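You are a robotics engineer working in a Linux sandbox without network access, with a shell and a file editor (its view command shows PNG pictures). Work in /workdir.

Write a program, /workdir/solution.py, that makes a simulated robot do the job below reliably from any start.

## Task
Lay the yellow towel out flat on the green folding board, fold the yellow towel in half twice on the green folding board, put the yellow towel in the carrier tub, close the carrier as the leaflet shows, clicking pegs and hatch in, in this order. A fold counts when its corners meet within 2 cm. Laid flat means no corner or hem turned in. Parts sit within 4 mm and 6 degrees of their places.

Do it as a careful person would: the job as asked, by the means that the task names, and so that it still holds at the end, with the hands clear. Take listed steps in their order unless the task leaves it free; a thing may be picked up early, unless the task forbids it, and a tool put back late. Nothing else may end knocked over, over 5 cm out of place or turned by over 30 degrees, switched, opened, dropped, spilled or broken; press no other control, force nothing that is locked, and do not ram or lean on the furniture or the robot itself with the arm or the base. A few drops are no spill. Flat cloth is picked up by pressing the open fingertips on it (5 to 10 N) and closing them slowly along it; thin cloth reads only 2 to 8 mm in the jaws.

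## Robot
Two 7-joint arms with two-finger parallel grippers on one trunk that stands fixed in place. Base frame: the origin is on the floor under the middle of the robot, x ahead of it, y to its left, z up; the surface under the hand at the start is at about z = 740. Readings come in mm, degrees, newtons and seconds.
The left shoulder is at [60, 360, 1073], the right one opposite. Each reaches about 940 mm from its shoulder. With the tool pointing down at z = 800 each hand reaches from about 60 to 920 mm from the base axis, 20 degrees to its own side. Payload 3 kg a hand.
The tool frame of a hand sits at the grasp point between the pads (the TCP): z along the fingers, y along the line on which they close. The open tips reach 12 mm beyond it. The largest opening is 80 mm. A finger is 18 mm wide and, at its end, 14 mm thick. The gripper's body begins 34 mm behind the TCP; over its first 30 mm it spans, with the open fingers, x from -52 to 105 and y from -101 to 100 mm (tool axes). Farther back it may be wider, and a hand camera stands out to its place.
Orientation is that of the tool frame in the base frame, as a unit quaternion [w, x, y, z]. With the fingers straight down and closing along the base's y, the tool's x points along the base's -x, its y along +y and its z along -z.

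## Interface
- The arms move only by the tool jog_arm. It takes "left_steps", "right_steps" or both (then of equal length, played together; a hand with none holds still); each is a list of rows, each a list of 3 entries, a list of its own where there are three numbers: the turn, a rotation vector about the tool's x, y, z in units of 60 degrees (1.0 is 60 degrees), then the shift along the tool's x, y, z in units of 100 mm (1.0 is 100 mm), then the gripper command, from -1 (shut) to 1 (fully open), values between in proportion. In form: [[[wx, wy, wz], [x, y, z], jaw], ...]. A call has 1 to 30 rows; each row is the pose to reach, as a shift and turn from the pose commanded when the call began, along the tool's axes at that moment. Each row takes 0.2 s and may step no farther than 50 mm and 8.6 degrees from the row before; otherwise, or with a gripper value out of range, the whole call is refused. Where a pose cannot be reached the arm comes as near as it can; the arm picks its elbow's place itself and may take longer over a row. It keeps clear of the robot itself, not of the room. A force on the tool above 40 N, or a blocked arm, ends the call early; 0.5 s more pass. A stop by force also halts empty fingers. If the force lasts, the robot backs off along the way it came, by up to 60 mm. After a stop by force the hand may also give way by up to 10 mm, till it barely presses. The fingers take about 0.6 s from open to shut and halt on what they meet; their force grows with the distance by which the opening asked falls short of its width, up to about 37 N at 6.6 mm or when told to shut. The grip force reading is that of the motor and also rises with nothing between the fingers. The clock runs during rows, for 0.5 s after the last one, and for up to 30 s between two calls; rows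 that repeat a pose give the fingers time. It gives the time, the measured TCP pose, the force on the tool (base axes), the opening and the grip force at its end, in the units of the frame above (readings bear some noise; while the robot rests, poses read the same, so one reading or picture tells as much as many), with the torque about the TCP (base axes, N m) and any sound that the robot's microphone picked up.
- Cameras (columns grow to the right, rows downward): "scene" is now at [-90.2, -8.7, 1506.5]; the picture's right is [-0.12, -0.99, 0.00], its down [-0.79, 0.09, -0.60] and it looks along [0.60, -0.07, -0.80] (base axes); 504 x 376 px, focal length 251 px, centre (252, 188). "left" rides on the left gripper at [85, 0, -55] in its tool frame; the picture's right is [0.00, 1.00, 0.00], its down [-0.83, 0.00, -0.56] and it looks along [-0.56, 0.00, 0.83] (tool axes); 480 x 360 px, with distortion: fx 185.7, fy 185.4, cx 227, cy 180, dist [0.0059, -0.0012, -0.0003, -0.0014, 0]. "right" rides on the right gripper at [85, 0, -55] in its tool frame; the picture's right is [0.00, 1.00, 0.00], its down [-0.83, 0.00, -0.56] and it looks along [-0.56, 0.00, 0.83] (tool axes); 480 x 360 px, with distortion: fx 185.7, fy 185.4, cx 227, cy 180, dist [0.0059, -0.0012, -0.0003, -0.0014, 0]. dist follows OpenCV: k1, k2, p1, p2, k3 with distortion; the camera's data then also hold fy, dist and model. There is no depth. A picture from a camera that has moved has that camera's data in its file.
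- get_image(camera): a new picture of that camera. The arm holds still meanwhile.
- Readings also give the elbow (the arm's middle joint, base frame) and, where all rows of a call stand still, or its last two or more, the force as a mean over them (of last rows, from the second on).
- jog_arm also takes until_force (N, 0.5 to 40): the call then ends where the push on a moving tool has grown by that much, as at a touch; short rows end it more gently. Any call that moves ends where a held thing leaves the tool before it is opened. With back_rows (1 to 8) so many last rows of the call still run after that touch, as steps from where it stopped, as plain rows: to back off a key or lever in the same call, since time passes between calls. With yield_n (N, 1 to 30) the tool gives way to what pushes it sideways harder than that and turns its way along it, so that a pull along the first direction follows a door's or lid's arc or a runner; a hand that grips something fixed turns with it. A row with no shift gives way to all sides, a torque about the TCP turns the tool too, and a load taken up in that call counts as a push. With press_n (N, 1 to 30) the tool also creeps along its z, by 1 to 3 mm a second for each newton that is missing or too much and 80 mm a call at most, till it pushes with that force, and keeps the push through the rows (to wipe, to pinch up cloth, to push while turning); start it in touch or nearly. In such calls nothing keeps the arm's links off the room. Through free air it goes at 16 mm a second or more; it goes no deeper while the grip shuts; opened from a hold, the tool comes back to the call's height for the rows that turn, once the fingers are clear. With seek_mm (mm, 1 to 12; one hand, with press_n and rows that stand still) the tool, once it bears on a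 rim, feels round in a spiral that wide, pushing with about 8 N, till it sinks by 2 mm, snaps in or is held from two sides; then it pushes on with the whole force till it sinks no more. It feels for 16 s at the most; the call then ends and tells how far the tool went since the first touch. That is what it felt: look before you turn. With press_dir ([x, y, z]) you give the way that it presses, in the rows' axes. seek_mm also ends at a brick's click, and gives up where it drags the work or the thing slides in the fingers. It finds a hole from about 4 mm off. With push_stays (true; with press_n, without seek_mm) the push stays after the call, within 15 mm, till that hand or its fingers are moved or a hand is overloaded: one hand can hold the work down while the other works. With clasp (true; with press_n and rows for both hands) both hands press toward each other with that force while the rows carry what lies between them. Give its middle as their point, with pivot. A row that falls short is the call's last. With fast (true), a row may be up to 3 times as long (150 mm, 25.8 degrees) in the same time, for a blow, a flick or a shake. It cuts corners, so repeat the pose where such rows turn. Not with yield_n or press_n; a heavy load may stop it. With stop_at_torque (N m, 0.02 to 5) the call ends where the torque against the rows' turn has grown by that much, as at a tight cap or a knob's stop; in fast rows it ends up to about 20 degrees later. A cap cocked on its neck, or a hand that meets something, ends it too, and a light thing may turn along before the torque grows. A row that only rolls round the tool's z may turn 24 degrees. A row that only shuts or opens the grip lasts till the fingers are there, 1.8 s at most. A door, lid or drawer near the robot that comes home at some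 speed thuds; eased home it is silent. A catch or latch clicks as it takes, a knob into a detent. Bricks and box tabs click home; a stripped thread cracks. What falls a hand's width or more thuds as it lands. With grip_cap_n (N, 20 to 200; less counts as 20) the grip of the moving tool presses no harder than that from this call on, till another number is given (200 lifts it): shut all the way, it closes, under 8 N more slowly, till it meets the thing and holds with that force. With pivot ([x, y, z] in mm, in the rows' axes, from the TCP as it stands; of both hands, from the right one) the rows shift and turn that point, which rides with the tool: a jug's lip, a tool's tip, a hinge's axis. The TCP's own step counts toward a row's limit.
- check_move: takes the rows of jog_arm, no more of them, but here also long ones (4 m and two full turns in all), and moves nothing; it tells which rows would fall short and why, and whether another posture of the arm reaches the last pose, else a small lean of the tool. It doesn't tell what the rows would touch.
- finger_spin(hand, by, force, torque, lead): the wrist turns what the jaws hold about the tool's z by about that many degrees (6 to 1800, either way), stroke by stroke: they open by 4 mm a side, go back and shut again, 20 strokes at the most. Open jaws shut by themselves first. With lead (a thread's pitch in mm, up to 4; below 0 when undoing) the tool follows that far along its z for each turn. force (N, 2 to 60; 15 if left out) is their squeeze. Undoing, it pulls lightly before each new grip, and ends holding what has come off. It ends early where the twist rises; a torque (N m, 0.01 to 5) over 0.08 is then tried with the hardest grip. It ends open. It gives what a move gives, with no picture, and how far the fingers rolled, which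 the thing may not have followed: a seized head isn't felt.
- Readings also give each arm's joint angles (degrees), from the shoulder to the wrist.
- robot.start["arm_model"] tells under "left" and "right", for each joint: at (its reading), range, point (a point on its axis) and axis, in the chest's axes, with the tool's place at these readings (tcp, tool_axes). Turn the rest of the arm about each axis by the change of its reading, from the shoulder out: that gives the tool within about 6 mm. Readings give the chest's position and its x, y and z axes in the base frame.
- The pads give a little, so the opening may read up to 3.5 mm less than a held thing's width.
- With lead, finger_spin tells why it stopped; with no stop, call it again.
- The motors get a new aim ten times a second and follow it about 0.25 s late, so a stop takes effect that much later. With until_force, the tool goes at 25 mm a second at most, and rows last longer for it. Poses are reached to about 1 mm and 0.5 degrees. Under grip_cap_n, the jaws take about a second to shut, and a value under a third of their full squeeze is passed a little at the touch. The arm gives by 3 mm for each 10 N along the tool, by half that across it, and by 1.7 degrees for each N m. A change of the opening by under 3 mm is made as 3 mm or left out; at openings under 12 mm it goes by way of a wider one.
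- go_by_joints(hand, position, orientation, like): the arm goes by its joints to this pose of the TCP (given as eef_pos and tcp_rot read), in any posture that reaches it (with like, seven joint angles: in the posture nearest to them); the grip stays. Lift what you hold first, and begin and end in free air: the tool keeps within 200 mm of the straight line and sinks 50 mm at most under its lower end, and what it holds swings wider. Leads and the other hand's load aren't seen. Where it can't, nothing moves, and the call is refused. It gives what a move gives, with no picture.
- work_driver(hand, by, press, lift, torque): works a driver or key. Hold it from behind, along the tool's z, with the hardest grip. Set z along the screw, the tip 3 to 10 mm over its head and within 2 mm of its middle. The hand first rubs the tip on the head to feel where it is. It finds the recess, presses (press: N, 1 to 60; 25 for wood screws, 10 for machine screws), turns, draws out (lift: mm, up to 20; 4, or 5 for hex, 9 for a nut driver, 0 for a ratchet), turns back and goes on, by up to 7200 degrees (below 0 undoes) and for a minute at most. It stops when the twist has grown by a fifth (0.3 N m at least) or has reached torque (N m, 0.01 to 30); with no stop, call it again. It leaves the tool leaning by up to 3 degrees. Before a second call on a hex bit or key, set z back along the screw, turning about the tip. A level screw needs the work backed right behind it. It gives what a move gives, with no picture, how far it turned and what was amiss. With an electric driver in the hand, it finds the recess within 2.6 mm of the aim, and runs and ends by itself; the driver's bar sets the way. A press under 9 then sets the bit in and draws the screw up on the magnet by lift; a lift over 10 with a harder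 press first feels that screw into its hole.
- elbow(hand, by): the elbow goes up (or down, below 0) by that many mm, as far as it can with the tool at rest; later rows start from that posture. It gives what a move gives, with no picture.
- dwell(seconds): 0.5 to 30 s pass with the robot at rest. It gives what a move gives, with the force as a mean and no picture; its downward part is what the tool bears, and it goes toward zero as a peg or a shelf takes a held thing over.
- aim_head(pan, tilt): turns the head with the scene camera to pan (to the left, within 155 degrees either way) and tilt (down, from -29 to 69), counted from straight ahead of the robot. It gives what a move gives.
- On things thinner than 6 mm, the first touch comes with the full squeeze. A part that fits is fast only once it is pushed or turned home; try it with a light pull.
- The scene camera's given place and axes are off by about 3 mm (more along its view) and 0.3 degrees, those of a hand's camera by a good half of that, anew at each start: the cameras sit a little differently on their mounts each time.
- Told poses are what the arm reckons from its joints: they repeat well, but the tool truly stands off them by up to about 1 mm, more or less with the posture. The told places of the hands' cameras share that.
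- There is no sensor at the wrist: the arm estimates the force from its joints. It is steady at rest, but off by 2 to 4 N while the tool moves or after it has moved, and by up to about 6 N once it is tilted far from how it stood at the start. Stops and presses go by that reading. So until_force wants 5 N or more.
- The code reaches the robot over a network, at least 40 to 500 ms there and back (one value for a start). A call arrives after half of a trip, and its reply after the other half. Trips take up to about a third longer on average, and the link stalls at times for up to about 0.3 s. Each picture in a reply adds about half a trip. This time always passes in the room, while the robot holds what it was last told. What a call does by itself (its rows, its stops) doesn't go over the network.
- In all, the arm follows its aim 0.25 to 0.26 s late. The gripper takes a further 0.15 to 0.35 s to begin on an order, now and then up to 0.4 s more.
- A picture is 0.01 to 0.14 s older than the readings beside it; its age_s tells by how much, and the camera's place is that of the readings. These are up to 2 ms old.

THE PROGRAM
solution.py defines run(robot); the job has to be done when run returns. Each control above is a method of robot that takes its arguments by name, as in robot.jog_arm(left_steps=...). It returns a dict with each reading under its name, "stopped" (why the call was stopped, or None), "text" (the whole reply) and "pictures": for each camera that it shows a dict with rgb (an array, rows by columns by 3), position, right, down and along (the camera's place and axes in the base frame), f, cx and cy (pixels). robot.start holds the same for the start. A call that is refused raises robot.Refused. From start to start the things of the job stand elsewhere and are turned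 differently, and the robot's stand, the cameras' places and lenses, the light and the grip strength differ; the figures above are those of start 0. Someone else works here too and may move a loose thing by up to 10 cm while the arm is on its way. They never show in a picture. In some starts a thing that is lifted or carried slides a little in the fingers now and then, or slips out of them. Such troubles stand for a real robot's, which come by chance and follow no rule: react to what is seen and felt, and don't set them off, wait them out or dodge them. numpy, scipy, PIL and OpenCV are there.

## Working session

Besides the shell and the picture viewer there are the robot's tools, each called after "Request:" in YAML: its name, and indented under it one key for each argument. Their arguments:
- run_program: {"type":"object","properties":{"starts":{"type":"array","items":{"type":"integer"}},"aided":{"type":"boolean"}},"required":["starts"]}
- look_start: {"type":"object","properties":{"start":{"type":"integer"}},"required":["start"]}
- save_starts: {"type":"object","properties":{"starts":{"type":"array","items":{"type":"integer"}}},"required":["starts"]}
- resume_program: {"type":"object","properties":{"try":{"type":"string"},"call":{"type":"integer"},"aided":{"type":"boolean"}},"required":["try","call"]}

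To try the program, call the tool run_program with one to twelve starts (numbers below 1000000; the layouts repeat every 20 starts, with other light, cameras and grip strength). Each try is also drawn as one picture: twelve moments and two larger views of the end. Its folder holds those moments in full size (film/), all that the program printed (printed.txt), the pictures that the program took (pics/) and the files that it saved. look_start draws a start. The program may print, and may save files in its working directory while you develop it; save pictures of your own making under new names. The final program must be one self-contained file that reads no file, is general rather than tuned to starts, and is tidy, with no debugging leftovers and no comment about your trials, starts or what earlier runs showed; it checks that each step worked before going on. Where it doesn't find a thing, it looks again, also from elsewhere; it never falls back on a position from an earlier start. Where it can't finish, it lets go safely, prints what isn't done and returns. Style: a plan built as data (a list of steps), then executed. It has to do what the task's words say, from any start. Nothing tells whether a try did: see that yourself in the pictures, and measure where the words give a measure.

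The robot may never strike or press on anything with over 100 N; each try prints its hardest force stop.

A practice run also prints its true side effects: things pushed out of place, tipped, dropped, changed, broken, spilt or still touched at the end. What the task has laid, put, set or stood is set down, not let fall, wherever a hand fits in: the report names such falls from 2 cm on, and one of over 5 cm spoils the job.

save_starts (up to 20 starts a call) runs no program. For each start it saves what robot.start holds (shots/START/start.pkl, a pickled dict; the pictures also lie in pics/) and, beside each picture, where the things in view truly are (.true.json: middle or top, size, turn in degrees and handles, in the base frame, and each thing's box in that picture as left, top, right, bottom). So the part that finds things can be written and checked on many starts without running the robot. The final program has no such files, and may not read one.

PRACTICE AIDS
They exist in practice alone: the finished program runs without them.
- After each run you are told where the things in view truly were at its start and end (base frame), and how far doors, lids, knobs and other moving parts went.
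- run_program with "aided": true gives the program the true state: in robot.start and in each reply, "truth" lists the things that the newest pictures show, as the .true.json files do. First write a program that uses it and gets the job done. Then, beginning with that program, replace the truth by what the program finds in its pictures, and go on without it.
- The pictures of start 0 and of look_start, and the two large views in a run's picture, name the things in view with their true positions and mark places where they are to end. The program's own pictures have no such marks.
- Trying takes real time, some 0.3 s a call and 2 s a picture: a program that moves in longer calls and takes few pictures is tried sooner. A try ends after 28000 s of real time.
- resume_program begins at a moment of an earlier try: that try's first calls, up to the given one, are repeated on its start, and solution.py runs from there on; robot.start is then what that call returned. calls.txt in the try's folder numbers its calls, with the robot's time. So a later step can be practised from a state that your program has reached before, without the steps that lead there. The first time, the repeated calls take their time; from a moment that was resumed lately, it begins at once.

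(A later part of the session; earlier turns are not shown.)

```bash
cd /workdir/dev; cat p5_find.py; cat devtail.py d2.py d3.py d5.py
```

```text
# ---------------------------------------------------------------- finding the rigid things

def upright(pose, z, yaw=None):
    return level(pose[0, 3], pose[1, 3], z, heading(pose[:, 0]) if yaw is None else yaw)


def best_fit(fits, least):
    """The pose that fits best, if it fits well enough."""
    pose, score = max(fits, key=lambda fit: fit[1], default=(None, 0))
    LASTSCORE[0] = score
    return pose if score >= least else None
LASTSCORE=[0]


def fit_closely(picture, layer, edges, guess, reaches, wall=0.0):
    """Fit on the guess's level; a hand camera then gets to set the height too, as its own is a little off."""
    pose, agree = fit_edges(picture, layer, edges, guess, reaches, wall=wall)
    if picture.hand is not None and agree > 0.2:
        closer, better = fit_edges(picture, layer, edges, pose, reaches[-1:] * 2, (0, 1, 2, 5), wall)
        if abs(closer[2, 3] - pose[2, 3]) < 10:
            return closer, better
    return pose, agree


def find_board(picture, known=()):
    green = picture.colour('green').clip(0, 0.8)
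    mask = cv2.dilate(((green > 0.5) | (picture.colour('yellow') > 0.6)).astype(np.uint8), np.ones((3, 3))) > 0
    guesses = [*known, *(upright(patch, TABLE, wrap(heading(patch[:, 0]) + 90, 180))
                         for patch in picture.patches(mask, BOARD_TOP, (380, 600), (270, 450)))]
    edges = rectangle(150, 205, 16, 10, corner=10)
    return best_fit([fit_closely(picture, green, edges, guess, (40, 14, 6), 16) for guess in guesses], 0.5)


def find_tub(picture, known=()):
    patches = picture.patches(picture.colour('blue') > 0.5, TABLE + 40, (200, 450), (160, 330))
    guesses = [*known, *(upright(patch, TABLE) for patch in patches)]
    edges = rectangle(128, 98, 62, 6, corner=8)
    edges = edges[np.abs(edges[:, 1]) > 24]
    return best_fit([fit_closely(picture, picture.mix(-1, 0, 1), edges, guess, (40, 14, 5), 62)
                     for guess in guesses], 0.5)


def find_cover(picture, known=()):
    """From the blue handle, then the two round holes, then the slots."""
    holes = np.vstack([circle(85, 13.25, PLATE, 18, -1), circle(-80, 24, PLATE, 30, -1)])
    slots = np.vstack([rectangle(28, 2, PLATE, 14, (x, side * y), outward=-1)
                       for x in (-75, 0, 75) for side in (-1, 1) for y in (48, 60, 72)])
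    handle = rectangle(7, 35, 110, 4, corner=2)
    guesses, fits = list(known), []
    for z in {TABLE, *(pose[2, 3] for pose in known)}:
        for patch in picture.patches(picture.colour('blue') > 0.5, z + 100, (55, 130), (8, 70)):
            guess = upright(patch, z, heading(patch[:, 0]) + 90)
            guesses.append(fit_edges(picture, picture.mix(-1, 0, 1), handle, guess, (10, 5), wall=9)[0])
    for guess in guesses:
        for end in (guess, guess @ level(0, 0, 0, 180)):
            pose, agree = fit_edges(picture, picture.light, holes, end, (14, 6))
            if picture.hand is not None and agree > 0.3:
                pose, agree = fit_closely(picture, picture.light, np.vstack([holes, slots]), pose, (3.5, 2.5))
            fits.append((pose, agree))
    return best_fit(fits, 0.6)


def find_leaflet(picture, known=()):
    """The sheet's frame, from the tub drawn for its first step and then from its outline."""
    width, height = SHEET
    edges = rectangle(height / 2, width / 2, 0, 12, middle=(height / 2, 0), corner=10)
    drawn = np.array([height / 2 + 45, 145, 0])
    lean = turn(Y, SHEET_LEAN - 90)
    patches = picture.patches(picture.colour('blue') > 0.6, TABLE + (lean @ drawn)[2], (55, 130), (40, 100))
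    guesses = [*known, *(frame(patch[:3, 3] - lean @ drawn, lean) for patch in patches)]
    return best_fit([fit_edges(picture, picture.light, edges, guess, (25, 12, 8)) for guess in guesses], 0.5)


def find_block(picture, kind, known=()):
    _, (half_x, half_y, top) = SHAPES[kind][0]
    wood = picture.colour('wood')
    wood = np.where(wood < 1.9, wood, 0).clip(0, 0.8)
    if kind == 'bottle-block':
        wood = np.maximum(wood, picture.colour('lime').clip(0, 0.8))
    solid = cv2.morphologyEx((wood > 0.5).astype(np.uint8), cv2.MORPH_OPEN, np.ones((3, 3))) > 0
    patches = picture.patches(solid, TABLE + top / 2, (2 * half_x - 15, 2 * half_x + 22), (2 * half_y - 10, 105))
    edges = rectangle(half_x, half_y, top, 6, corner=3)
    return best_fit([fit_edges(picture, wood, edges, guess, (12, 6), wall=top)
                     for guess in [*known, *(upright(patch, TABLE) for patch in patches)]], 0.6)


def part_masks(picture, kind):
    """Where a small part of that kind surely is, and from 0 to 1 how much of each pixel shows one."""
    if kind == 'peg':
        red = picture.colour('red') * (picture.chroma @ [1, 0.85] > 0)
        return (red > 0.42) & (picture.mix(1, -1, 0) > 32), np.clip((red - 0.1) / 0.75, 0, 1)
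    green = np.clip((picture.colour('lime') - 0.2) / 0.55, 0, 1)
    if kind == 'hatch':
        return green > 0.6, green
    tint = cv2.GaussianBlur(picture.chroma, (0, 0), 0.6)
    pale = tint[..., 1] - tint[..., 0]
    pale -= np.median(pale[np.abs(pale) < 0.1])
    pale *= (pale < 0.55) & (tint[..., 1] > -0.04)
    both = np.maximum(np.clip((pale - 0.04) / 0.08, 0, 1), green).astype(np.float32)
    return pale > 0.1, cv2.morphologyEx(both, cv2.MORPH_CLOSE, np.ones((3, 3)))


def lying(x, y, z, yaw):
    """A turned body with its tip toward yaw and its x up."""
    return frame([x, y, z], turn(Z, yaw) @ turn(Y, -90))


def fit_part(picture, mask, kind, guess, turns=(0,)):
    """Fit a lying or standing part on the level of the guess; a lying bottle must show its green cap."""
    x, y, z = guess[:3, 3]
    if abs(guess[2, 2]) > 0.7:
        profile = PROFILES[kind][-2:] if kind == 'bottle' else PROFILES[kind]
        return fit_shape(picture, mask, profile, lambda at: frame([*at, z], guess[:3, :3]), [(x, y)], (4, 4))
    guesses = [(x, y, heading(-guess[:, 2]) + by) for by in turns]
    profile = PROFILES[kind][2:] if kind == 'bottle' else PROFILES[kind]
    pose, overlap = fit_shape(picture, mask, profile, lambda at: lying(at[0], at[1], z, at[2]), guesses, (4, 4, 15))
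    if kind == 'bottle':
        cap = picture.sample(picture.colour('lime'), carry(pose, [lattice([0, 6, 12], [-6, 0, 6], [-35, -38, -41])]))
        overlap -= 0.2 * np.clip(1 - np.nansum(cap) / cap.size / 0.4, 0, 1)
    return pose, overlap


def stances(kind, floor):
    """The ways in which a part can rest on a thing, as poses above its top."""
    if kind == 'hatch':
        return [frame([0, 0, 19.5])]
    if floor == kind + '-block':
        return [frame([0, 0, 8.5 if kind == 'peg' else 42])]
    return [lying(0, 0, RADII[kind], 0)] + [frame([0, 0, 8.5], turn(X, 180))] * (kind == 'peg')


class Eyes:
    """The cameras, and the places of the things as they show them."""

    def __init__(self, robot, hands):
        self.robot, self.hands, self.things = robot, hands, hands.things
        self.white = {}
        self.mounts = {hand: [] for hand in HANDS}

    def take(self, camera):
        raw = self.robot.get_image(camera=camera)['pictures'][camera]
        held = (self.hands.pose(camera), self.hands.opening(camera)) if camera in HANDS else ()
        picture = Picture(raw, self.white.get(camera), *held)
        self.white[camera] = picture.white
        if held:
            mount = picture.place_by_pads() if picture.opening > OPEN - 1 else None
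            if mount is not None:
                self.mounts[camera].append(mount)
            picture.mask_hand()
            if self.mounts[camera]:
                picture.position += picture.hand[:3, :3] @ (np.median(self.mounts[camera], 0) - CAMERA_AT)
        return picture

    def overviews(self, head):
        """Pictures of the whole table: from the head, then from the hands at more and more places."""
        if head:
            for hand in HANDS:
                self.hands.park(hand)
            yield self.take('scene')
        for x, y, yaw in ((480, 230, 0), (620, 400, -30), (620, 60, 0), (420, 450, 0)):
            for hand in self.hands.free():
                rotation = tool(yaw * SIDE[hand], 20 - CAMERA_LEAN)
                self.hands.travel(hand, frame([x, y * SIDE[hand], 1120] - rotation @ CAMERA_AT, rotation), opening=OPEN)
                yield self.take(hand)

    def tops(self):
        """The heights of the level tops on which something may rest."""
        return {'table': TABLE, **{name: pose[2, 3] + SHAPES[name][0][1][2] for name, pose in self.things.items()
                                   if name in ('board', 'cover', 'peg-block', 'bottle-block')}}

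    def floor(self, point):
        """The name of the highest top at a place."""
        over = [(z, name) for name, z in self.tops().items() if name == 'table'
                or (np.abs(carry(np.linalg.inv(self.things[name]), point)[:2]) < SHAPES[name][0][1][:2]).all()]
        return max(over)[1]

    def in_sight(self, picture, point, without):
        sight = point + np.outer(np.arange(15, 300, 8), unit(picture.position - point))
        return clearance(np.hstack([sight, np.zeros((len(sight), 1))])[None], self.hands.obstacles(without))[0] > -4

    def find_part(self, picture, name, known):
        kind = kind_of(name)
        core, mask = part_masks(picture, kind)
        fits = [fit_part(picture, mask, kind, pose) for pose in known]
        sizes = {'peg': ((9, 55), (6, 42)), 'hatch': ((45, 90), (35, 75)), 'bottle': ((32, 135), (25, 70))}[kind]
        for floor, z in self.tops().items():
            for stance in stances(kind, floor):
                for patch in picture.patches(core, z + stance[2, 3], *sizes):
                    if self.floor(patch[:3, 3]) == floor and self.in_sight(picture, patch[:3, 3], [name]):
                        for end in (0, 180)[:1 + (abs(stance[2, 2]) < 0.7)]:
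                            guess = patch @ frame([0, 0, 0], turn(Z, end) @ stance[:3, :3])
                            fits.append(fit_part(picture, mask, kind, guess, range(-75, 90, 25)))
        others = [pose for other, pose in self.things.items() if other != name and kind_of(other) == kind]
        fits = [(pose, overlap - 0.1 * (pose[2, 2] < -0.7) - 0.1 * any(span(pose[:3, 3], old[:3, 3]) > 40 for old in known))
                for pose, overlap in fits if all(span(pose[:3, 3], other[:3, 3]) > 18 for other in others)]
        return best_fit(fits, 0.45 if picture.hand is None else 0.55)

    def find(self, picture, name):
        """Note a thing's place if the picture shows it."""
        known = [self.things[name]] if name in self.things else []
        seen = picture.seen
        if name != 'leaflet' and 'leaflet' in self.things:
            picture.seen = seen & ~picture.cover_up(carry(self.things['leaflet'], lattice([22, 300], [-205, 205], [0])), 0)
        if kind_of(name) in PROFILES:
            pose = self.find_part(picture, name, known)
        elif name == 'cover':
            pose = find_cover(picture, known)
        elif name.endswith('block'):
            pose = find_block(picture, name, known)
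        else:
            pose = {'board': find_board, 'tub': find_tub, 'leaflet': find_leaflet}[name](picture, known)
        picture.seen = seen
        if pose is not None and name in ('board', 'tub', 'cover'):
            rests = [TABLE] if name != 'cover' else [TABLE, BOARD_TOP, TABLE + SEAT]
            rest = min(rests, key=lambda z: abs(z - pose[2, 3]))
            pose = upright(pose, rest) if abs(rest - pose[2, 3]) < 4 or name != 'cover' else pose
        if pose is not None:
            self.things[name] = pose
        return pose is not None

    def survey(self, needed, wanted=(), head=True):
        """Look over the table till all that is needed has been seen."""
        missing = set(needed)
        for count, picture in enumerate(self.overviews(head)):
            for name in (*wanted, *needed):
                if (name in missing or name in wanted) and self.find(picture, name):
                    missing.discard(name)
            if not missing and (count >= 2 or not wanted):
                return
        raise Trouble(f"not to be seen: {', '.join(sorted(missing))}")

    def look(self, name, hands=None):
        """Look at a thing from close by, searching for it first if it is not where it was."""
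        distance, height = {'board': (330, 16), 'tub': (230, 62), 'cover': (230, PLATE)}.get(name, (180, 0))
        for attempt in range(4):
            if name in self.things:
                before = self.things[name][:3, 3]
                hand, pose, angles = self.hands.viewpoint(before + height * Z, distance, hands or self.hands.free(),
                                                          slant=0 if height else 17, without=[name])
                self.hands.travel(hand, pose, angles, opening=OPEN)
                if self.find(self.take(hand), name):
                    if span(self.things[name][:3, 3], before) < 45:
                        return self.things[name]
                    continue
            self.survey([name], head=attempt == 0)
        raise Trouble(f'the {name} cannot be made out')


# ================================================================ development only
import pickle, time, traceback, builtins
def log(*a):
    with open('log.txt', 'a') as f:
        f.write(' '.join(np.array2string(x, precision=1, suppress_small=True, max_line_width=300, separator=',').replace(' ', '').replace('\n', '') if isinstance(x, np.ndarray) else f'{x:.1f}' if isinstance(x, float) else str(x) for x in a) + '\n')
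class Spy:
    def __init__(s, robot):
        s.r, s.start, s.Refused, s.n, s.last, s.truth = robot, robot.start, robot.Refused, 0, robot.start, robot.start.get('truth')
    def __getattr__(s, name):
        def call(**kw):
            s.n += 1
            try:
                r = getattr(s.r, name)(**kw)
            except s.Refused as e:
                log(f'#{s.n}', name, 'REFUSED', str(e)[:200]); raise
            if name == 'get_image':
                if 'truth' in r: s.truth = r['truth']
                p = dict(r['pictures'][kw['camera']]); p['rgb'] = cv2.imencode('.png', p['rgb'])[1]
                pickle.dump(dict(cam=kw['camera'], pic=p, truth=r.get('truth'), reading={k: v for k, v in s.last.items() if k not in ('pictures', 'truth', 'text')}), open(f'shot{s.n:03d}.pkl', 'wb'))
                log(f'#{s.n} picture', kw['camera'])
            elif 'time' in r:
                s.last = r
                hs = [kw['hand']] if 'hand' in kw else [h for h in HANDS if h + '_steps' in kw]
                extra = {k: v for k, v in kw.items() if k not in ('left_steps', 'right_steps', 'hand', 'position', 'orientation', 'like')}
                for h in hs:
                    log(f'#{s.n} t{r["time"]:.0f}', name[:3], h[0], np.array(r[h + '_eef_pos']), 'F', np.array(r[h + '_contact_force']).round().astype(int), 'op', r[h + '_opening'], 'g', round(r[h + '_gripper_force']), 'J', np.round(r[h + '_joint angles']).astype(int), ('like %s' % np.round(kw['like']).astype(int).tolist()) if 'like' in kw and np.abs(np.array(kw['like']) - r[h + '_joint angles']).max() > 8 else '', extra or '')
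                for l in r['text'].split('\n'):
                    if not l.startswith(('left_', 'right_', 'chest', 'head', 'time', 'left joints', 'right joints', 'truth', 'stops so far')): log('    |', l[:260])
            return r
        return call
    def true(s, name):
        t = [x for x in s.truth or [] if x['name'] == name]
        t = [x for x in t if 'centre' in x] or [dict(x, centre=x['top']) for x in t]
        return t or [x for x in s.start.get('truth') or [] if x['name'] == name and 'centre' in x]
    def towel(s):
        t = [x for x in s.truth or [] if x['name'] == 'yellow towel' and 'own_corners' in x]
        if t:
            C = np.array(t[0]['own_corners']); d = lambda i, j: round(float(np.linalg.norm((C[i] - C[j])[:2])), 1)
            g = max(d(i, j) for i in range(4) for j in range(4)); I = lambda v: v.round().astype(int)
            if g < 80: log('   TRUE4 BL', I(C[1]), 'TL', I(C[2] - C[1]), 'TR', I(C[3] - C[1]), 'BR', I(C[0] - C[1]), 'GAP', g)
            elif d(1, 2) < 80: log('   TRUE2 B', I(C[[1, 0], :2]), 'T-B', I((C[[2, 3]] - C[[1, 0]])[:, :2]))
            else: log('   TRUE1', I(C[[2, 3, 0, 1], :2]))
MODEL = {'left': {'at': [4.62, 5.75, 3.71, 122.81, -0.43, 51.37, 8.68], 'range': [[-164.0, 164.0], [-99.0, 99.0], [-164.0, 164.0], [6.0, 174.0], [-164.0, 164.0], [-33.0, 179.0], [-209.0, 119.0]], 'point': [[60.0, 360.0, 0.0], [60.0, 360.0, 0.0], [91.6, 357.4, 314.4], [172.8, 345.5, 306.2], [520.6, 293.5, 131.4], [520.6, 293.5, 131.4], [607.8, 280.3, 24.5]], 'axis': [[0.0, 0.0, -1.0], [0.0806, 0.9967, 0.0], [-0.0999, 0.0081, -0.995], [0.1447, 0.9895, -0.0065], [-0.7732, 0.1172, 0.6232], [0.1494, 0.9888, -0.0006], [-0.0013, 0.0008, 1.0]], 'slides': [False, False, False, False, False, False, False], 'tcp': [607.9, 280.2, -75.5], 'tool_axes':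 [[-1.0, -0.0015, -0.0013], [-0.0015, 1.0, -0.0008], [0.0013, -0.0008, -1.0]]}, 'right': {'at': [15.6, 4.52, 5.15, 116.25, -0.47, 59.26, 20.98], 'range': [[-164.0, 164.0], [-99.0, 99.0], [-164.0, 164.0], [6.0, 174.0], [-164.0, 164.0], [-33.0, 179.0], [-209.0, 119.0]], 'point': [[60.0, -360.0, 0.0], [60.0, -360.0, 0.0], [84.0, -353.3, 315.0], [160.9, -324.1, 308.6], [508.6, -191.5, 183.1], [508.6, -191.5, 183.1], [590.8, -160.0, 76.1]], 'axis': [[0.0, 0.0, 1.0], [-0.2689, 0.9632, 0.0], [0.0758, 0.0212, 0.9969], [-0.3541, 0.9352, 0.0071], [0.8025, 0.3077, -0.5113], [-0.358, 0.9337, 0.0], [-0.0001, -0.0001, -1.0]], 'slides': [False, False, False, False, False, False, False], 'tcp': [590.8, -160.0, -23.9], 'tool_axes': [[-1.0, 0.0, 0.0001], [0.0, 1.0, -0.0001], [-0.0001, -0.0001, -1.0]]}}
def resumed(robot):
    """Hands etc. for a resumed try; things from the truth."""
    robot = Spy(robot)
    r = robot.dwell(seconds=0.5); robot.start = dict(r, arm_model=MODEL)
    H = Hands(robot); E = Eyes(robot, H)
    for h in HANDS: H.grip[h] = min(80, max(0, round(H.opening(h))))
    return robot, H, E, Towel(H, E), Parts(H, E)
NAMES = {'cover': 'carrier cover', 'tub': 'carrier tub', 'peg': 'cover peg', 'hatch': 'feeding hatch', 'bottle': 'drinking bottle'}
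def report(robot, H, *names):
    for n in names:
        log('   TRUE', n, *[np.round(t['centre']).astype(int) for t in robot.true(NAMES[kind_of(n)])])
def run(robot):
    robot = Spy(robot)
    H = Hands(robot); E = Eyes(robot, H); T = Towel(H, E); P = Parts(H, E)
    try:
        E.survey(['board', 'tub', 'cover'], ['leaflet', 'peg-block', 'bottle-block', 'hatch', 'bottle', 'peg near', 'peg far'])
        s = T.lay_flat()
        log('== FOLD1', robot.n); T.fold_once(s)
        s, ends = T.even_up()
        for _ in range(3):
            E.look('cover'); log('ROOM', T.end_room(s, ends))
            if T.end_room(s, ends) > 8: break
            P.put_aside('cover', -s.left)
        log('== FOLD2', robot.n); T.fold_twice(s, ends)
        E.look('tub')
        s = T.look(4); log('TOP', *s.end(0, YELLOW_HEM, BOARD_TOP + 22))
        log('== STOW', robot.n); T.stow(s)
        s = T.look(4, 'tub')
    except Exception:
        log(traceback.format_exc()[-300:])
NAMES = {'cover': 'carrier cover', 'tub': 'carrier tub', 'peg': 'cover peg', 'hatch': 'feeding hatch', 'bottle': 'drinking bottle'}
def report(robot, H, *names):
    for n in names:
        log('   TRUE', n, *[f"{np.round(t['centre'],1).tolist()} y{t.get('yaw')}" for t in robot.true(NAMES[kind_of(n)])], '| est', *([H.things[n][:3, 3], heading(H.things[n][:, 0])] if n in H.things else []))
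def run(robot):
    robot = Spy(robot)
    H = Hands(robot); E = Eyes(robot, H); T = Towel(H, E); P = Parts(H, E)
    try:
        E.survey(['board', 'tub', 'cover'], ['leaflet', 'peg-block', 'bottle-block', 'hatch', 'bottle', 'peg near', 'peg far'])
        for name in HOMES:
            log('== FIT', name, robot.n)
            P.fit(name)
            if name == 'cover': E.look('cover'); report(robot, H, 'tub')
            else: E.take('scene')
            report(robot, H, name)
    except Exception:
        log(traceback.format_exc()[-400:])
SPIN=90
def run(robot):
    robot, H, E, T, P = resumed(robot)
    try:
        E.survey(['board', 'tub', 'cover'])
        E.look('tub')
        T.place = carry(H.things['board'], [-14, 110, 0])
        s = T.look(4)
        T.nudge(s, 3, 70); s = T.look(4)
        log('== STOW', robot.n); T.stow(s)
        s = T.look(4, 'tub')
    except Exception:
        log(traceback.format_exc()[-400:])
```

```bash
cd /workdir/dev; cat p6_towel.py
```

```text
# ---------------------------------------------------------------- the towel

LONG, WIDE, LAYER = 356.0, 258.0, 3.7
STRIPE, STRIPE_PITCH = 16.0, 60.0
WHITE_HEM, YELLOW_HEM = -5.0, 7.0
UPPER_AHEAD, UPPER_LEFT = -4.0, 11.0
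TUB_ROOM = 76.0

End = collections.namedtuple('End', 'corner ahead inside')


def tip(points, direction):
    """The corner of a patch that juts out farthest in a direction."""
    depths = points @ direction
    return points[depths > depths.max() - 4].mean(0) + 2.5 * direction


class Outline:
    """The towel from above. Sides: near, right, far, left; corner i begins side i, counter-clockwise."""

    def __init__(self, picture, base, half, z):
        """base is the frame of the dark thing on which the towel lies, half its half sizes."""
        steps = np.arange(-320.0, 320.0)
        local = lattice(steps, steps, [z - base[2, 3]]).reshape(len(steps), len(steps), 3)
        grid = carry(base, local)
        yellow, red, warmth = (picture.sample(layer, grid) for layer in
                               (picture.colour('yellow'), picture.rgb[..., 0], picture.chroma @ [1, -1]))
        core = cv2.morphologyEx((yellow > 0.62).astype(np.uint8), cv2.MORPH_OPEN, np.ones((4, 4)))
        if core.sum() < 4000:
            raise Trouble('the towel is not to be seen')
        red = np.nan_to_num(red)
        red *= cv2.blur(core.astype(np.float32), (91, 91)) / (cv2.blur(red * core, (91, 91)) + 1e-3)
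        beside = (cv2.dilate(core, np.ones((53, 1))) > 0) & (warmth > 0.09) & (np.abs(yellow - 0.36) > 0.09)
        cloth = (core > 0) | (red > 0.68) & (beside | (np.abs(local[..., :2]) < np.subtract(half, 5)).all(-1))
        cloth = cv2.morphologyEx(cloth.astype(np.uint8), cv2.MORPH_OPEN, np.ones((3, 7)))
        _, labels = cv2.connectedComponents(cv2.morphologyEx(cloth, cv2.MORPH_CLOSE, np.ones((9, 7))))
        mask = (labels == np.bincount(labels[core > 0]).argmax()).astype(np.uint8)
        rim = tuple(max(cv2.findContours(mask, cv2.RETR_EXTERNAL, cv2.CHAIN_APPROX_NONE)[0], key=len)[:, 0, ::-1].T)
        self.eye = picture.position
        self.points, self.yellow, self.rim = grid[mask > 0], core[mask > 0] > 0, grid[rim]
        self.hidden = (cv2.dilate(np.isnan(yellow).astype(np.uint8), np.ones((7, 7)))[rim] > 0).mean()
        shade = cv2.morphologyEx(cv2.blur(red, (5, 5)), cv2.MORPH_BLACKHAT, np.ones((1, 31)))
        shade = np.clip(shade - 0.08, 1e-6, None) * cv2.erode(mask, np.ones((15, 15)))
        self.ridge = np.tensordot(shade, grid, 2) / max(shade.sum(), 1e-9)
        yaw = heading(base[:, 0])
        yaw += wrap(cv2.minAreaRect(self.rim[:, :2].astype(np.float32))[2] - yaw, 90)
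        self.normals = np.array([toward(yaw + 180 + 90 * side) for side in range(4)])
        self.ahead, self.left = self.normals[2:]
        self.diagonals = unit(self.normals + np.roll(self.normals, 1, 0))
        self.corners = np.array([tip(self.points, diagonal) for diagonal in self.diagonals])
        self.blunt = (self.points @ self.diagonals.T > (self.corners * self.diagonals).sum(1) - 20).sum(0) / 400
        self.centre = at_height((self.rim @ self.normals.T).max(0) @ self.normals / 2, z)

    def lengths(self):
        return np.linalg.norm(np.roll(self.corners, -1, 0) - self.corners, axis=1)

    def along(self, side, share):
        return self.corners[side] * (1 - share) + self.corners[(side + 1) % 4] * share

    def raised(self, points, z):
        """Where points truly are if they lie at that height."""
        return self.eye + (points - self.eye) * (z - self.eye[2]) / (self.centre[2] - self.eye[2])

    def flap(self):
        """For a corner that is turned in: where it lies and where it belongs. None if there is none."""
        corner = self.blunt.argmax()
        neighbour, way = self.corners[3 - corner], self.normals[0 if corner < 2 else 2]
        offsets = self.rim - neighbour
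        side = offsets[(np.abs(offsets @ way - 55) < 35) & (np.abs(offsets @ self.left) < 25)]
        slope, _ = np.polyfit(side @ way, side @ self.left, 1)
        proper = neighbour + WIDE * unit(way + slope * self.left)
        distances = np.linalg.norm(self.raised(self.rim, BOARD_TOP + 11) - proper, axis=1)
        if self.blunt[corner] < 1.7 or distances.min() < 22:
            return None
        inward = unit(self.rim[distances < distances.min() + 6].mean(0) - proper)
        return proper + (2 * distances.min() - 14) * inward, proper

    def misplacement(self, side):
        """How the two corners of a side would have to move to make a true rectangle with the opposite side."""
        ends, across = self.corners[[side, side - 3]], self.corners[[side - 1, side - 2]]
        return across + (WIDE, LONG)[side % 2] * np.cross(unit(across[1] - across[0]), Z) - ends

    def end(self, end, hem, z):
        """The top layer at the left (0) or right (1) near corner, by its stripes; hem is where its first one begins.

        Gives its corner, and how far that lies ahead of and inside what shows of the layers under it.
        """
        out = self.normals[3 - 2 * end]
        depths, inside = self.points @ self.ahead, (self.corners[end] - self.points) @ out

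        def matches(edge, chosen, depth):
            behind = depths[chosen] - edge
            return ((behind - hem) % STRIPE_PITCH < STRIPE) != self.yellow[chosen], (behind > 1) & (behind < depth)

        strip, near = (inside > 20) & (inside < 38), inside < 38
        edge = max(depths[strip].min() + np.arange(-6, 40, 0.5),
                   key=lambda edge: np.logical_and(*matches(edge, strip, 90)).sum())
        agree, band = matches(edge, near, 33)
        columns = np.histogram(inside[near][agree & band], np.arange(-12, 39, 2))[0]
        top = 38 - 2 * np.clip(columns / 32 - 1, 0, 0.7).sum() / 0.7
        outer = 38 - band.sum() / 32
        corner = self.corners[end] + (edge - self.corners[end] @ self.ahead) * self.ahead - top * out
        front = np.percentile(depths[near & self.yellow], 0.5)
        ahead = edge - front if depths[strip].max() - edge < WIDE / 2 + 10 else -26.0
        corner, = self.raised(corner[None], z)
        return End(corner, ahead, (self.corners[end] - corner) @ out - outer)


def arc(start, end, height, count):
    return [start + (end - start) * (1 - np.cos(angle)) / 2 + height * np.sin(angle) * Z
            for angle in np.linspace(0, np.pi, count + 1)[1:]]


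def lay(start, way, drop, count):
    """Points along which hanging cloth is drawn out as it is lowered."""
    return [start + way * (share + np.sin(share * np.pi / 2)) / 2 - drop * share * Z
            for share in np.linspace(0, 1, count + 1)[1:]]


class Towel:
    """Smoothing, folding and stowing the towel."""

    def __init__(self, hands, eyes):
        self.hands, self.eyes, self.things = hands, eyes, hands.things
        self.place = None

    def look(self, layers, base='board', hands=HANDS, whole=True):
        """The outline from straight above, with nothing of it behind the fingers."""
        z = (BOARD_TOP if base == 'board' else TABLE + 4) + LAYER * layers
        if self.place is None:
            self.place = self.things[base][:3, 3]
        for attempt in range(3):
            height = {1: 290, 2: 220, 4: 200}[layers] + 40 * attempt
            views = []
            for lean in (16, 23, 30):
                rotation = tool(0, lean - CAMERA_LEAN)
                eye = at_height(self.place, z + height) - 1.3 * height * np.tan(np.radians(lean - 14)) * X
                views.append(frame(eye - rotation @ CAMERA_AT, rotation))
            hand, number, angles = self.hands.choose(hands, [[view] for view in views], OPEN, np.arange(3) / 3)
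            self.hands.travel(hand, views[number], angles, OPEN, alone=whole)
            picture = self.eyes.take(hand)
            self.eyes.find(picture, base)
            shape = Outline(picture, self.things[base], SHAPES[base][0][1][:2], z)
            self.place = shape.centre
            log('SHAPE', shape.corners[:, :2].round().astype(int), 'len', shape.lengths().round().astype(int), 'blunt', shape.blunt, 'hid', shape.hidden * 100, 'area', len(shape.points) / 1000)
            self.eyes.robot.towel()
            if shape.hidden < 0.02 or not whole:
                return shape
        raise Trouble('the towel cannot be seen whole')

    def postures(self, hands, points, closing, opening, **options):
        """Choose the hand and how it faces for work along some points, with the jaws closing that way (or any)."""
        yaws = range(-135, 181, 45) if closing is None else heading(closing) + np.array([-90, 90])
        choices = lattice(yaws, (0, -12, 12))
        turns = [tool(yaw, lean) for yaw, lean in choices]
        courses = [[frame(point, rotation) for point in [points[0] + 45 * Z, *points]] for rotation in turns]
        hand, number, angles = self.hands.choose(hands, courses, opening, np.abs(choices[:, 1]) / 8)
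        self.hands.travel(hand, courses[number][0], angles, opening, **options)
        return hand, turns[number]

    def press(self, poses, force):
        """Put the open fingertips on the cloth."""
        if self.hands.through({hand: [shifted(pose, 4 * Z)] for hand, pose in poses.items()}, step=14):
            raise Trouble('something is in the way above the towel')
        self.hands.follow({hand: [(self.hands.pose(hand), self.hands.grip[hand])] * 6 for hand in poses}, press_n=force)

    def gather(self, paths, force):
        """Shut the jaws along the cloth; a stop on the way only means that the cloth gave."""
        for _ in range(5):
            if not self.hands.follow(paths, press_n=force):
                return
            widest = max(self.hands.opening(hand) for hand in paths)
            for hand, path in paths.items():
                path = [row for row in path if row[1] < widest - 1] or path[-3:]
                paths[hand] = [(shifted(pose, (self.hands.pose(hand) - path[0][0])[2, 3] * Z), opening)
                               for pose, opening in path]

    def pinch(self, poses, force):
        self.press(poses, force)
        openings = [*np.arange(self.hands.grip[next(iter(poses))] - 3.5, 0, -3.5), 0, 0, 0, 0]
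        self.gather({hand: [(self.hands.pose(hand), opening) for opening in openings] for hand in poses}, force)

    def check_hold(self, hands, least):
        if any(self.hands.opening(hand) < least for hand in hands):
            raise Trouble('the towel is not in the jaws')

    def sweep(self, ways):
        """Carry cloth through points, one row for each."""
        stopped = self.hands.follow({hand: [(frame(point, rotation), 0) for point in points]
                                     for hand, (points, rotation) in ways.items()})
        if stopped:
            raise Trouble(f'with the towel, the hand was {stopped}')

    def let_go(self, hands, openings, away=0.0):
        self.hands.jaws(hands, *openings)
        self.hands.through({hand: [shifted(self.hands.pose(hand), away + rise * Z) for rise in (30, 70)]
                            for hand in hands}, step=15)

    def drag(self, ways, opening, layers):
        """Slide the top layer under the fingertips; each way is a start, a shift and how the jaws lie."""
        poses, shifts = {}, {}
        for hands, (start, shift, closing) in ways.items():
            start = at_height(start, BOARD_TOP + layers * LAYER + TIP)
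            hand, rotation = self.postures(hands, [start, start + shift], closing, opening, alone=len(ways) == 1)
            poses[hand], shifts[hand] = frame(start, rotation), shift
        self.press(poses, 6)
        self.hands.through({hand: [shifted(self.hands.pose(hand), shifts[hand])] for hand in poses}, step=5, press_n=6)
        self.hands.through({hand: [shifted(self.hands.pose(hand), 45 * Z)] for hand in poses}, step=15)

    def pull(self, shape, side, shift):
        """Drag a side by its middle; the first part of the way only takes up slack."""
        out = shape.normals[side]
        log('PULL', side, shift)
        self.drag({HANDS: (shape.along(side, 0.5) - 14 * out, shift + 5 * out, np.cross(Z, out))}, OPEN, 1)

    def turn_out(self, point, proper):
        """Pinch a corner that is turned in and lay it in its place."""
        out = unit(proper - point)
        start = at_height(point + 16 * out, BOARD_TOP + 2 * LAYER + TIP)
        way = proper - point - 37 * out
        log('FLAP', point, proper)
        hand, rotation = self.postures(HANDS, [start, start + way + 10 * Z], out, 34)
        self.pinch({hand: frame(start, rotation)}, 6)
        start = self.hands.pose(hand)[:3, 3]
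        if self.hands.opening(hand) > 1.2:
            rises = ((0, 25), (0.5, 55), (1, 10))
            self.hands.through({hand: [frame(start + share * way + rise * Z, rotation) for share, rise in rises]}, step=15)
        self.let_go([hand], [40] * 4, 10 * out)

    def smooth(self, shape, short):
        """Draw out the rucks across a side that falls short of its length, toward the end that they are nearer."""
        side = short.argmax()
        end = max((side - 1) % 4, (side + 1) % 4, key=lambda end: (shape.ridge - shape.centre) @ shape.normals[end])
        if short[side - 2] > 18:
            return self.pull(shape, end, min(shape.misplacement(end), key=np.linalg.norm))
        end = max((side - 1) % 4, (side + 1) % 4, key=lambda end: self.lag(shape, side, end))
        corner = end if end == (side + 1) % 4 else side
        log('CORNER', corner, end, short[side])
        self.drag({HANDS: (shape.corners[corner] - 36 * shape.diagonals[corner],
                           short[side] * shape.normals[end], None)}, 8, 1)

    def lag(self, shape, side, end):
        """How far the corner between a side and an end lags behind the rest of that end."""
        corner = end if end == (side + 1) % 4 else side
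        return np.percentile(shape.rim @ shape.normals[end], 96) - shape.corners[corner] @ shape.normals[end]

    def lay_flat(self):
        for _ in range(10):
            shape = self.look(1)
            flap, short = shape.flap(), np.array([LONG, WIDE, LONG, WIDE]) - shape.lengths()
            local = carry(np.linalg.inv(self.things['board']), shape.corners)[:, :2]
            room = np.array(SHAPES['board'][0][1][:2])
            inward = np.clip(-room - local.min(0), 0, None) - np.clip(local.max(0) - room, 0, None)
            if flap:
                self.turn_out(*flap)
            elif short.max() > 9:
                self.smooth(shape, short)
            elif np.abs(inward).max() > 10:
                shift = self.things['board'][:3, :2] @ inward
                self.pull(shape, (shape.normals @ shift).argmax(), shift)
            else:
                return shape
        raise Trouble('the towel does not come to lie flat')

    def end_poses(self, edge, inward, rotation, layers, wide, most):
        """The closing of a grasp over an edge: the inner finger pins the stack, the outer one shoves from the board."""
        thick, side = layers * LAYER + 0.2, np.sign(rotation[:, 1] @ inward)
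        inner = at_height(edge + (wide - 9) * inward, BOARD_TOP + thick)
        rows = []
        for opening in [*np.arange(wide, 0, -3.5), 0, 0, 0]:
            gap = max(opening, 16 + 2 * layers)
            rolled = turn(np.cross(inward, Z), min(most, np.degrees(np.arcsin(thick / (gap + 14))))) @ rotation
            rows.append((frame(inner - rolled @ [0, side * gap / 2, TIP], rolled), opening))
        return rows

    def take_edge(self, hands, edge, inward, layers, wide, most, ends, force=7):
        """Grasp all layers at an edge; ends gives, for a way of facing, the poses that the hand has to reach next."""
        leans = (0, -8, 8)
        turns = [tool(heading(inward) + side, lean) for lean in leans for side in (-90, 90)]
        options = [self.end_poses(edge, inward, rotation, layers, wide, most) for rotation in turns]
        courses = [[shifted(rows[0][0], 50 * Z), *(shifted(rows[at][0], 4 * Z) for at in (0, -1)), *ends(rotation)]
                   for rows, rotation in zip(options, turns)]
        hand, number, angles = self.hands.choose(hands, courses, 40, np.repeat(np.abs(leans), 2) / 5)
        rows = options[number]
        self.hands.travel(hand, courses[number][0], angles, wide)
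        self.press({hand: rows[0][0]}, force)
        sunk = (self.hands.pose(hand) - rows[0][0])[2, 3] * Z
        self.gather({hand: [(shifted(pose, sunk), opening) for pose, opening in rows[1:]]}, force)
        self.check_hold([hand], 1.5 * layers)
        return hand, turns[number]

    def fold_once(self, shape):
        """Lift the towel by its long middle line with both hands, and lay the two hanging halves down together."""
        board, ahead, left = self.things['board'], shape.ahead, shape.left
        points = {LEFT: shape.along(3, 0.5) - 28 * left, RIGHT: shape.along(1, 0.5) + 28 * left}
        points = {hand: at_height(point - ahead, BOARD_TOP + LAYER + TIP) for hand, point in points.items()}
        move = at_height(carry(board, [np.clip(550 - board[0, 3], 40, 100), 24, 0]) - shape.centre, 0)
        turns = {hand: self.postures([hand], [point, point + move + 6 * Z], ahead, 44, alone=False)[1]
                 for hand, point in points.items()}
        self.pinch({hand: frame(point, turns[hand]) for hand, point in points.items()}, 7)
        self.check_hold(HANDS, 3)
        ways = {}
        for hand, point in points.items():
            start = self.hands.pose(hand)[:3, 3]
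            top = at_height(point + move - 138 * ahead + 1.5 * SIDE[hand] * left, BOARD_TOP + TIP + 142)
            touched = top + 35 * ahead - 29 * Z
            ways[hand] = ([*np.linspace(start, start + 142 * Z, 8)[1:], *np.linspace(start + 142 * Z, top, 7)[1:],
                           *np.linspace(top, touched, 5)[1:], *lay(touched, 110 * ahead, 103, 14)], turns[hand])
        self.sweep(ways)
        self.check_hold(HANDS, 3)
        self.let_go(HANDS, (12, 24, 36, 36, 36))
        self.place = shape.centre + move - WIDE / 4 * ahead

    def even_up(self):
        """Slide the corners of the upper layer onto those of the lower one.

        The upper layer will be the inner one of the next fold and come out too long; half of that is shared out now.
        """
        for _ in range(6):
            shape = self.look(2)
            ends = [shape.end(end, WHITE_HEM, BOARD_TOP + z) for end, z in enumerate((18, 9.5))]
            aheads = [0 if -20 < end.ahead < 2 else UPPER_AHEAD - end.ahead for end in ends]
            across = 0 if aheads[1] else UPPER_LEFT - ends[1].inside
            log('LAYERS', *[x for end in ends for x in (end.corner[:2], end.ahead, end.inside)])
            if abs(across) < 4 and not any(aheads):
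                return shape, ends
            self.drag({(hand,): (end.corner + 30 * shape.ahead - 26 * SIDE[hand] * shape.left,
                                 1.08 * (across * shape.left + ahead * shape.ahead), shape.ahead)
                       for hand, end, ahead in zip(HANDS, ends, aheads)}, 16, 2)
        raise Trouble('the corners of the first fold do not meet')

    def right_edge(self, shape, ends):
        """Where the once-folded towel is taken for the second fold."""
        corner = ends[1].corner - ends[1].inside * shape.left - UPPER_AHEAD * shape.ahead
        return corner + 55 * unit(at_height(shape.corners[2] - corner, 0))

    def end_room(self, shape, ends):
        """How clear the hand stays of the other things when it takes the right end."""
        rows = self.end_poses(self.right_edge(shape, ends), shape.left, tool(heading(shape.ahead)), 2, 60, 13)
        return clearance(posed(hand_balls(40), [pose for pose, _ in rows]), self.hands.obstacles(['board'])[1:]).min()

    def fold_twice(self, shape, ends):
        """Take both layers at the right end, draw the towel clear of the tub, and lay that end on the left one."""
        hands, inward = self.hands, unit(at_height(ends[0].corner - ends[1].corner, 0))
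        edge = self.right_edge(shape, ends)
        draw = max(TUB_ROOM + SHAPES['tub'][0][1][1] + carry(np.linalg.inv(self.things['tub']), ends[0].corner)[1], 0)
        hand, rotation = self.take_edge([RIGHT], edge, inward, 2, 60, 13, lambda rotation: [
            frame(at_height(edge + way * inward, BOARD_TOP + 36), rotation) for way in (30 - draw, LONG - 57 - draw)])
        start = hands.pose(hand)[:3, 3] + 18 * Z
        hands.move(hand, frame(start, rotation), step=5)
        start -= (draw + 8) * inward
        hands.move(hand, frame(start, rotation), step=8)
        self.check_hold([hand], 5)
        self.place = ends[0].corner - draw * inward
        shape = self.look(2, hands=[LEFT], whole=False)
        end = shape.end(0, WHITE_HEM, BOARD_TOP + 18)
        hands.park(LEFT)
        aim = end.corner - max(end.ahead, UPPER_AHEAD) * shape.ahead - ends[1].inside * inward
        log('AIM', draw, end.corner[:2], end.ahead, aim[:2])
        goal = at_height(aim + 57 * np.cross(inward, Z) - 57 * inward, BOARD_TOP + 36)
        self.sweep({hand: (arc(start, goal, 108, 24), rotation)})
        self.check_hold([hand], 5)
        self.let_go([hand], (20, 35, 45, 45, 45))
        self.place = aim + WIDE / 4 * shape.ahead - LONG / 4 * inward

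    def stow(self, shape, depth=28, leans=(0, -10, 10, -20, 20), force=5):
        """Take all four layers across their corners, and draw the hanging towel out on the floor of the tub."""
        tub, along = self.things['tub'], unit(shape.corners[1] - shape.corners[0])
        inward = unit(along + np.cross(Z, along))
        point = at_height(shape.corners[0] + depth * inward, BOARD_TOP + TIP)
        held = at_height(point - shape.centre, 0)
        hang = ((point - shape.corners) @ unit(held)).max()
        courses, prices = [], []
        for facing, lean, spin in itertools.product((0, 180), leans, (-90, 90)):
            rotation = tool(heading(inward) + facing, lean)
            quarter = turn(Z, heading(tub[:, 0]) + spin - heading(np.cross(Z, along)))
            take = frame(point + (TIP * rotation[:, 2] * [-1, -1, 0]) + 9 * abs(np.sin(np.radians(lean))) * Z, rotation)
            end = at_height(tub[:3, 3] + quarter @ (take[:3, 3] - shape.centre), TABLE + 37)
            top = at_height(end - (hang - 10) * unit(quarter @ held), TABLE + TIP + 12 + hang)
            courses.append([shifted(take, 50 * Z), shifted(take, 5 * Z), frame(top + 50 * Z, quarter @ rotation),
                            frame(end + 50 * Z, quarter @ rotation)])
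            prices.append(abs(lean) / 10)
        hand, number, angles = self.hands.choose(HANDS, courses, OPEN, np.array(prices))
        above, take, top, end = (shifted(pose, -lift * Z) for pose, lift in zip(courses[number], (0, 5, 50, 50)))
        self.hands.travel(hand, above, angles, OPEN)
        self.pinch({hand: take}, force)
        log('STOW', held, hang, top[:3, 3], end[:3, 3], hand, take[:3, 2] * 100)
        self.eyes.take('scene'); self.eyes.robot.towel()
        self.check_hold([hand], 6)
        start, rise = self.hands.pose(hand), hang + 70
        self.hands.move(hand, *(shifted(start, -share * hang * unit(held) + up * rise * Z)
                                for share, up in ((0.05, 0.15), (0.3, 0.45), (0.55, 0.75), (0.7, 1))), step=15)
        self.check_hold([hand], 6)
        self.eyes.take('scene'); self.eyes.robot.towel()
        self.hands.move(hand, shifted(top, 60 * Z), step=20, hold=3)
        self.hands.move(hand, top, step=12)
        rotation, top, end = top[:3, :3], top[:3, 3], end[:3, 3]
        touched = top + 0.25 * at_height(end - top, 0) - 0.2 * hang * Z
        self.sweep({hand: ([*np.linspace(top, touched, 6)[1:],
                            *lay(touched, at_height(end - touched, 0), (touched - end)[2], 14)], rotation)})
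        self.check_hold([hand], 6)
        self.eyes.take('scene'); self.eyes.robot.towel()
        self.let_go([hand], (25, 35, 45, 55, 60, 60))
        self.place = tub[:3, 3]
```

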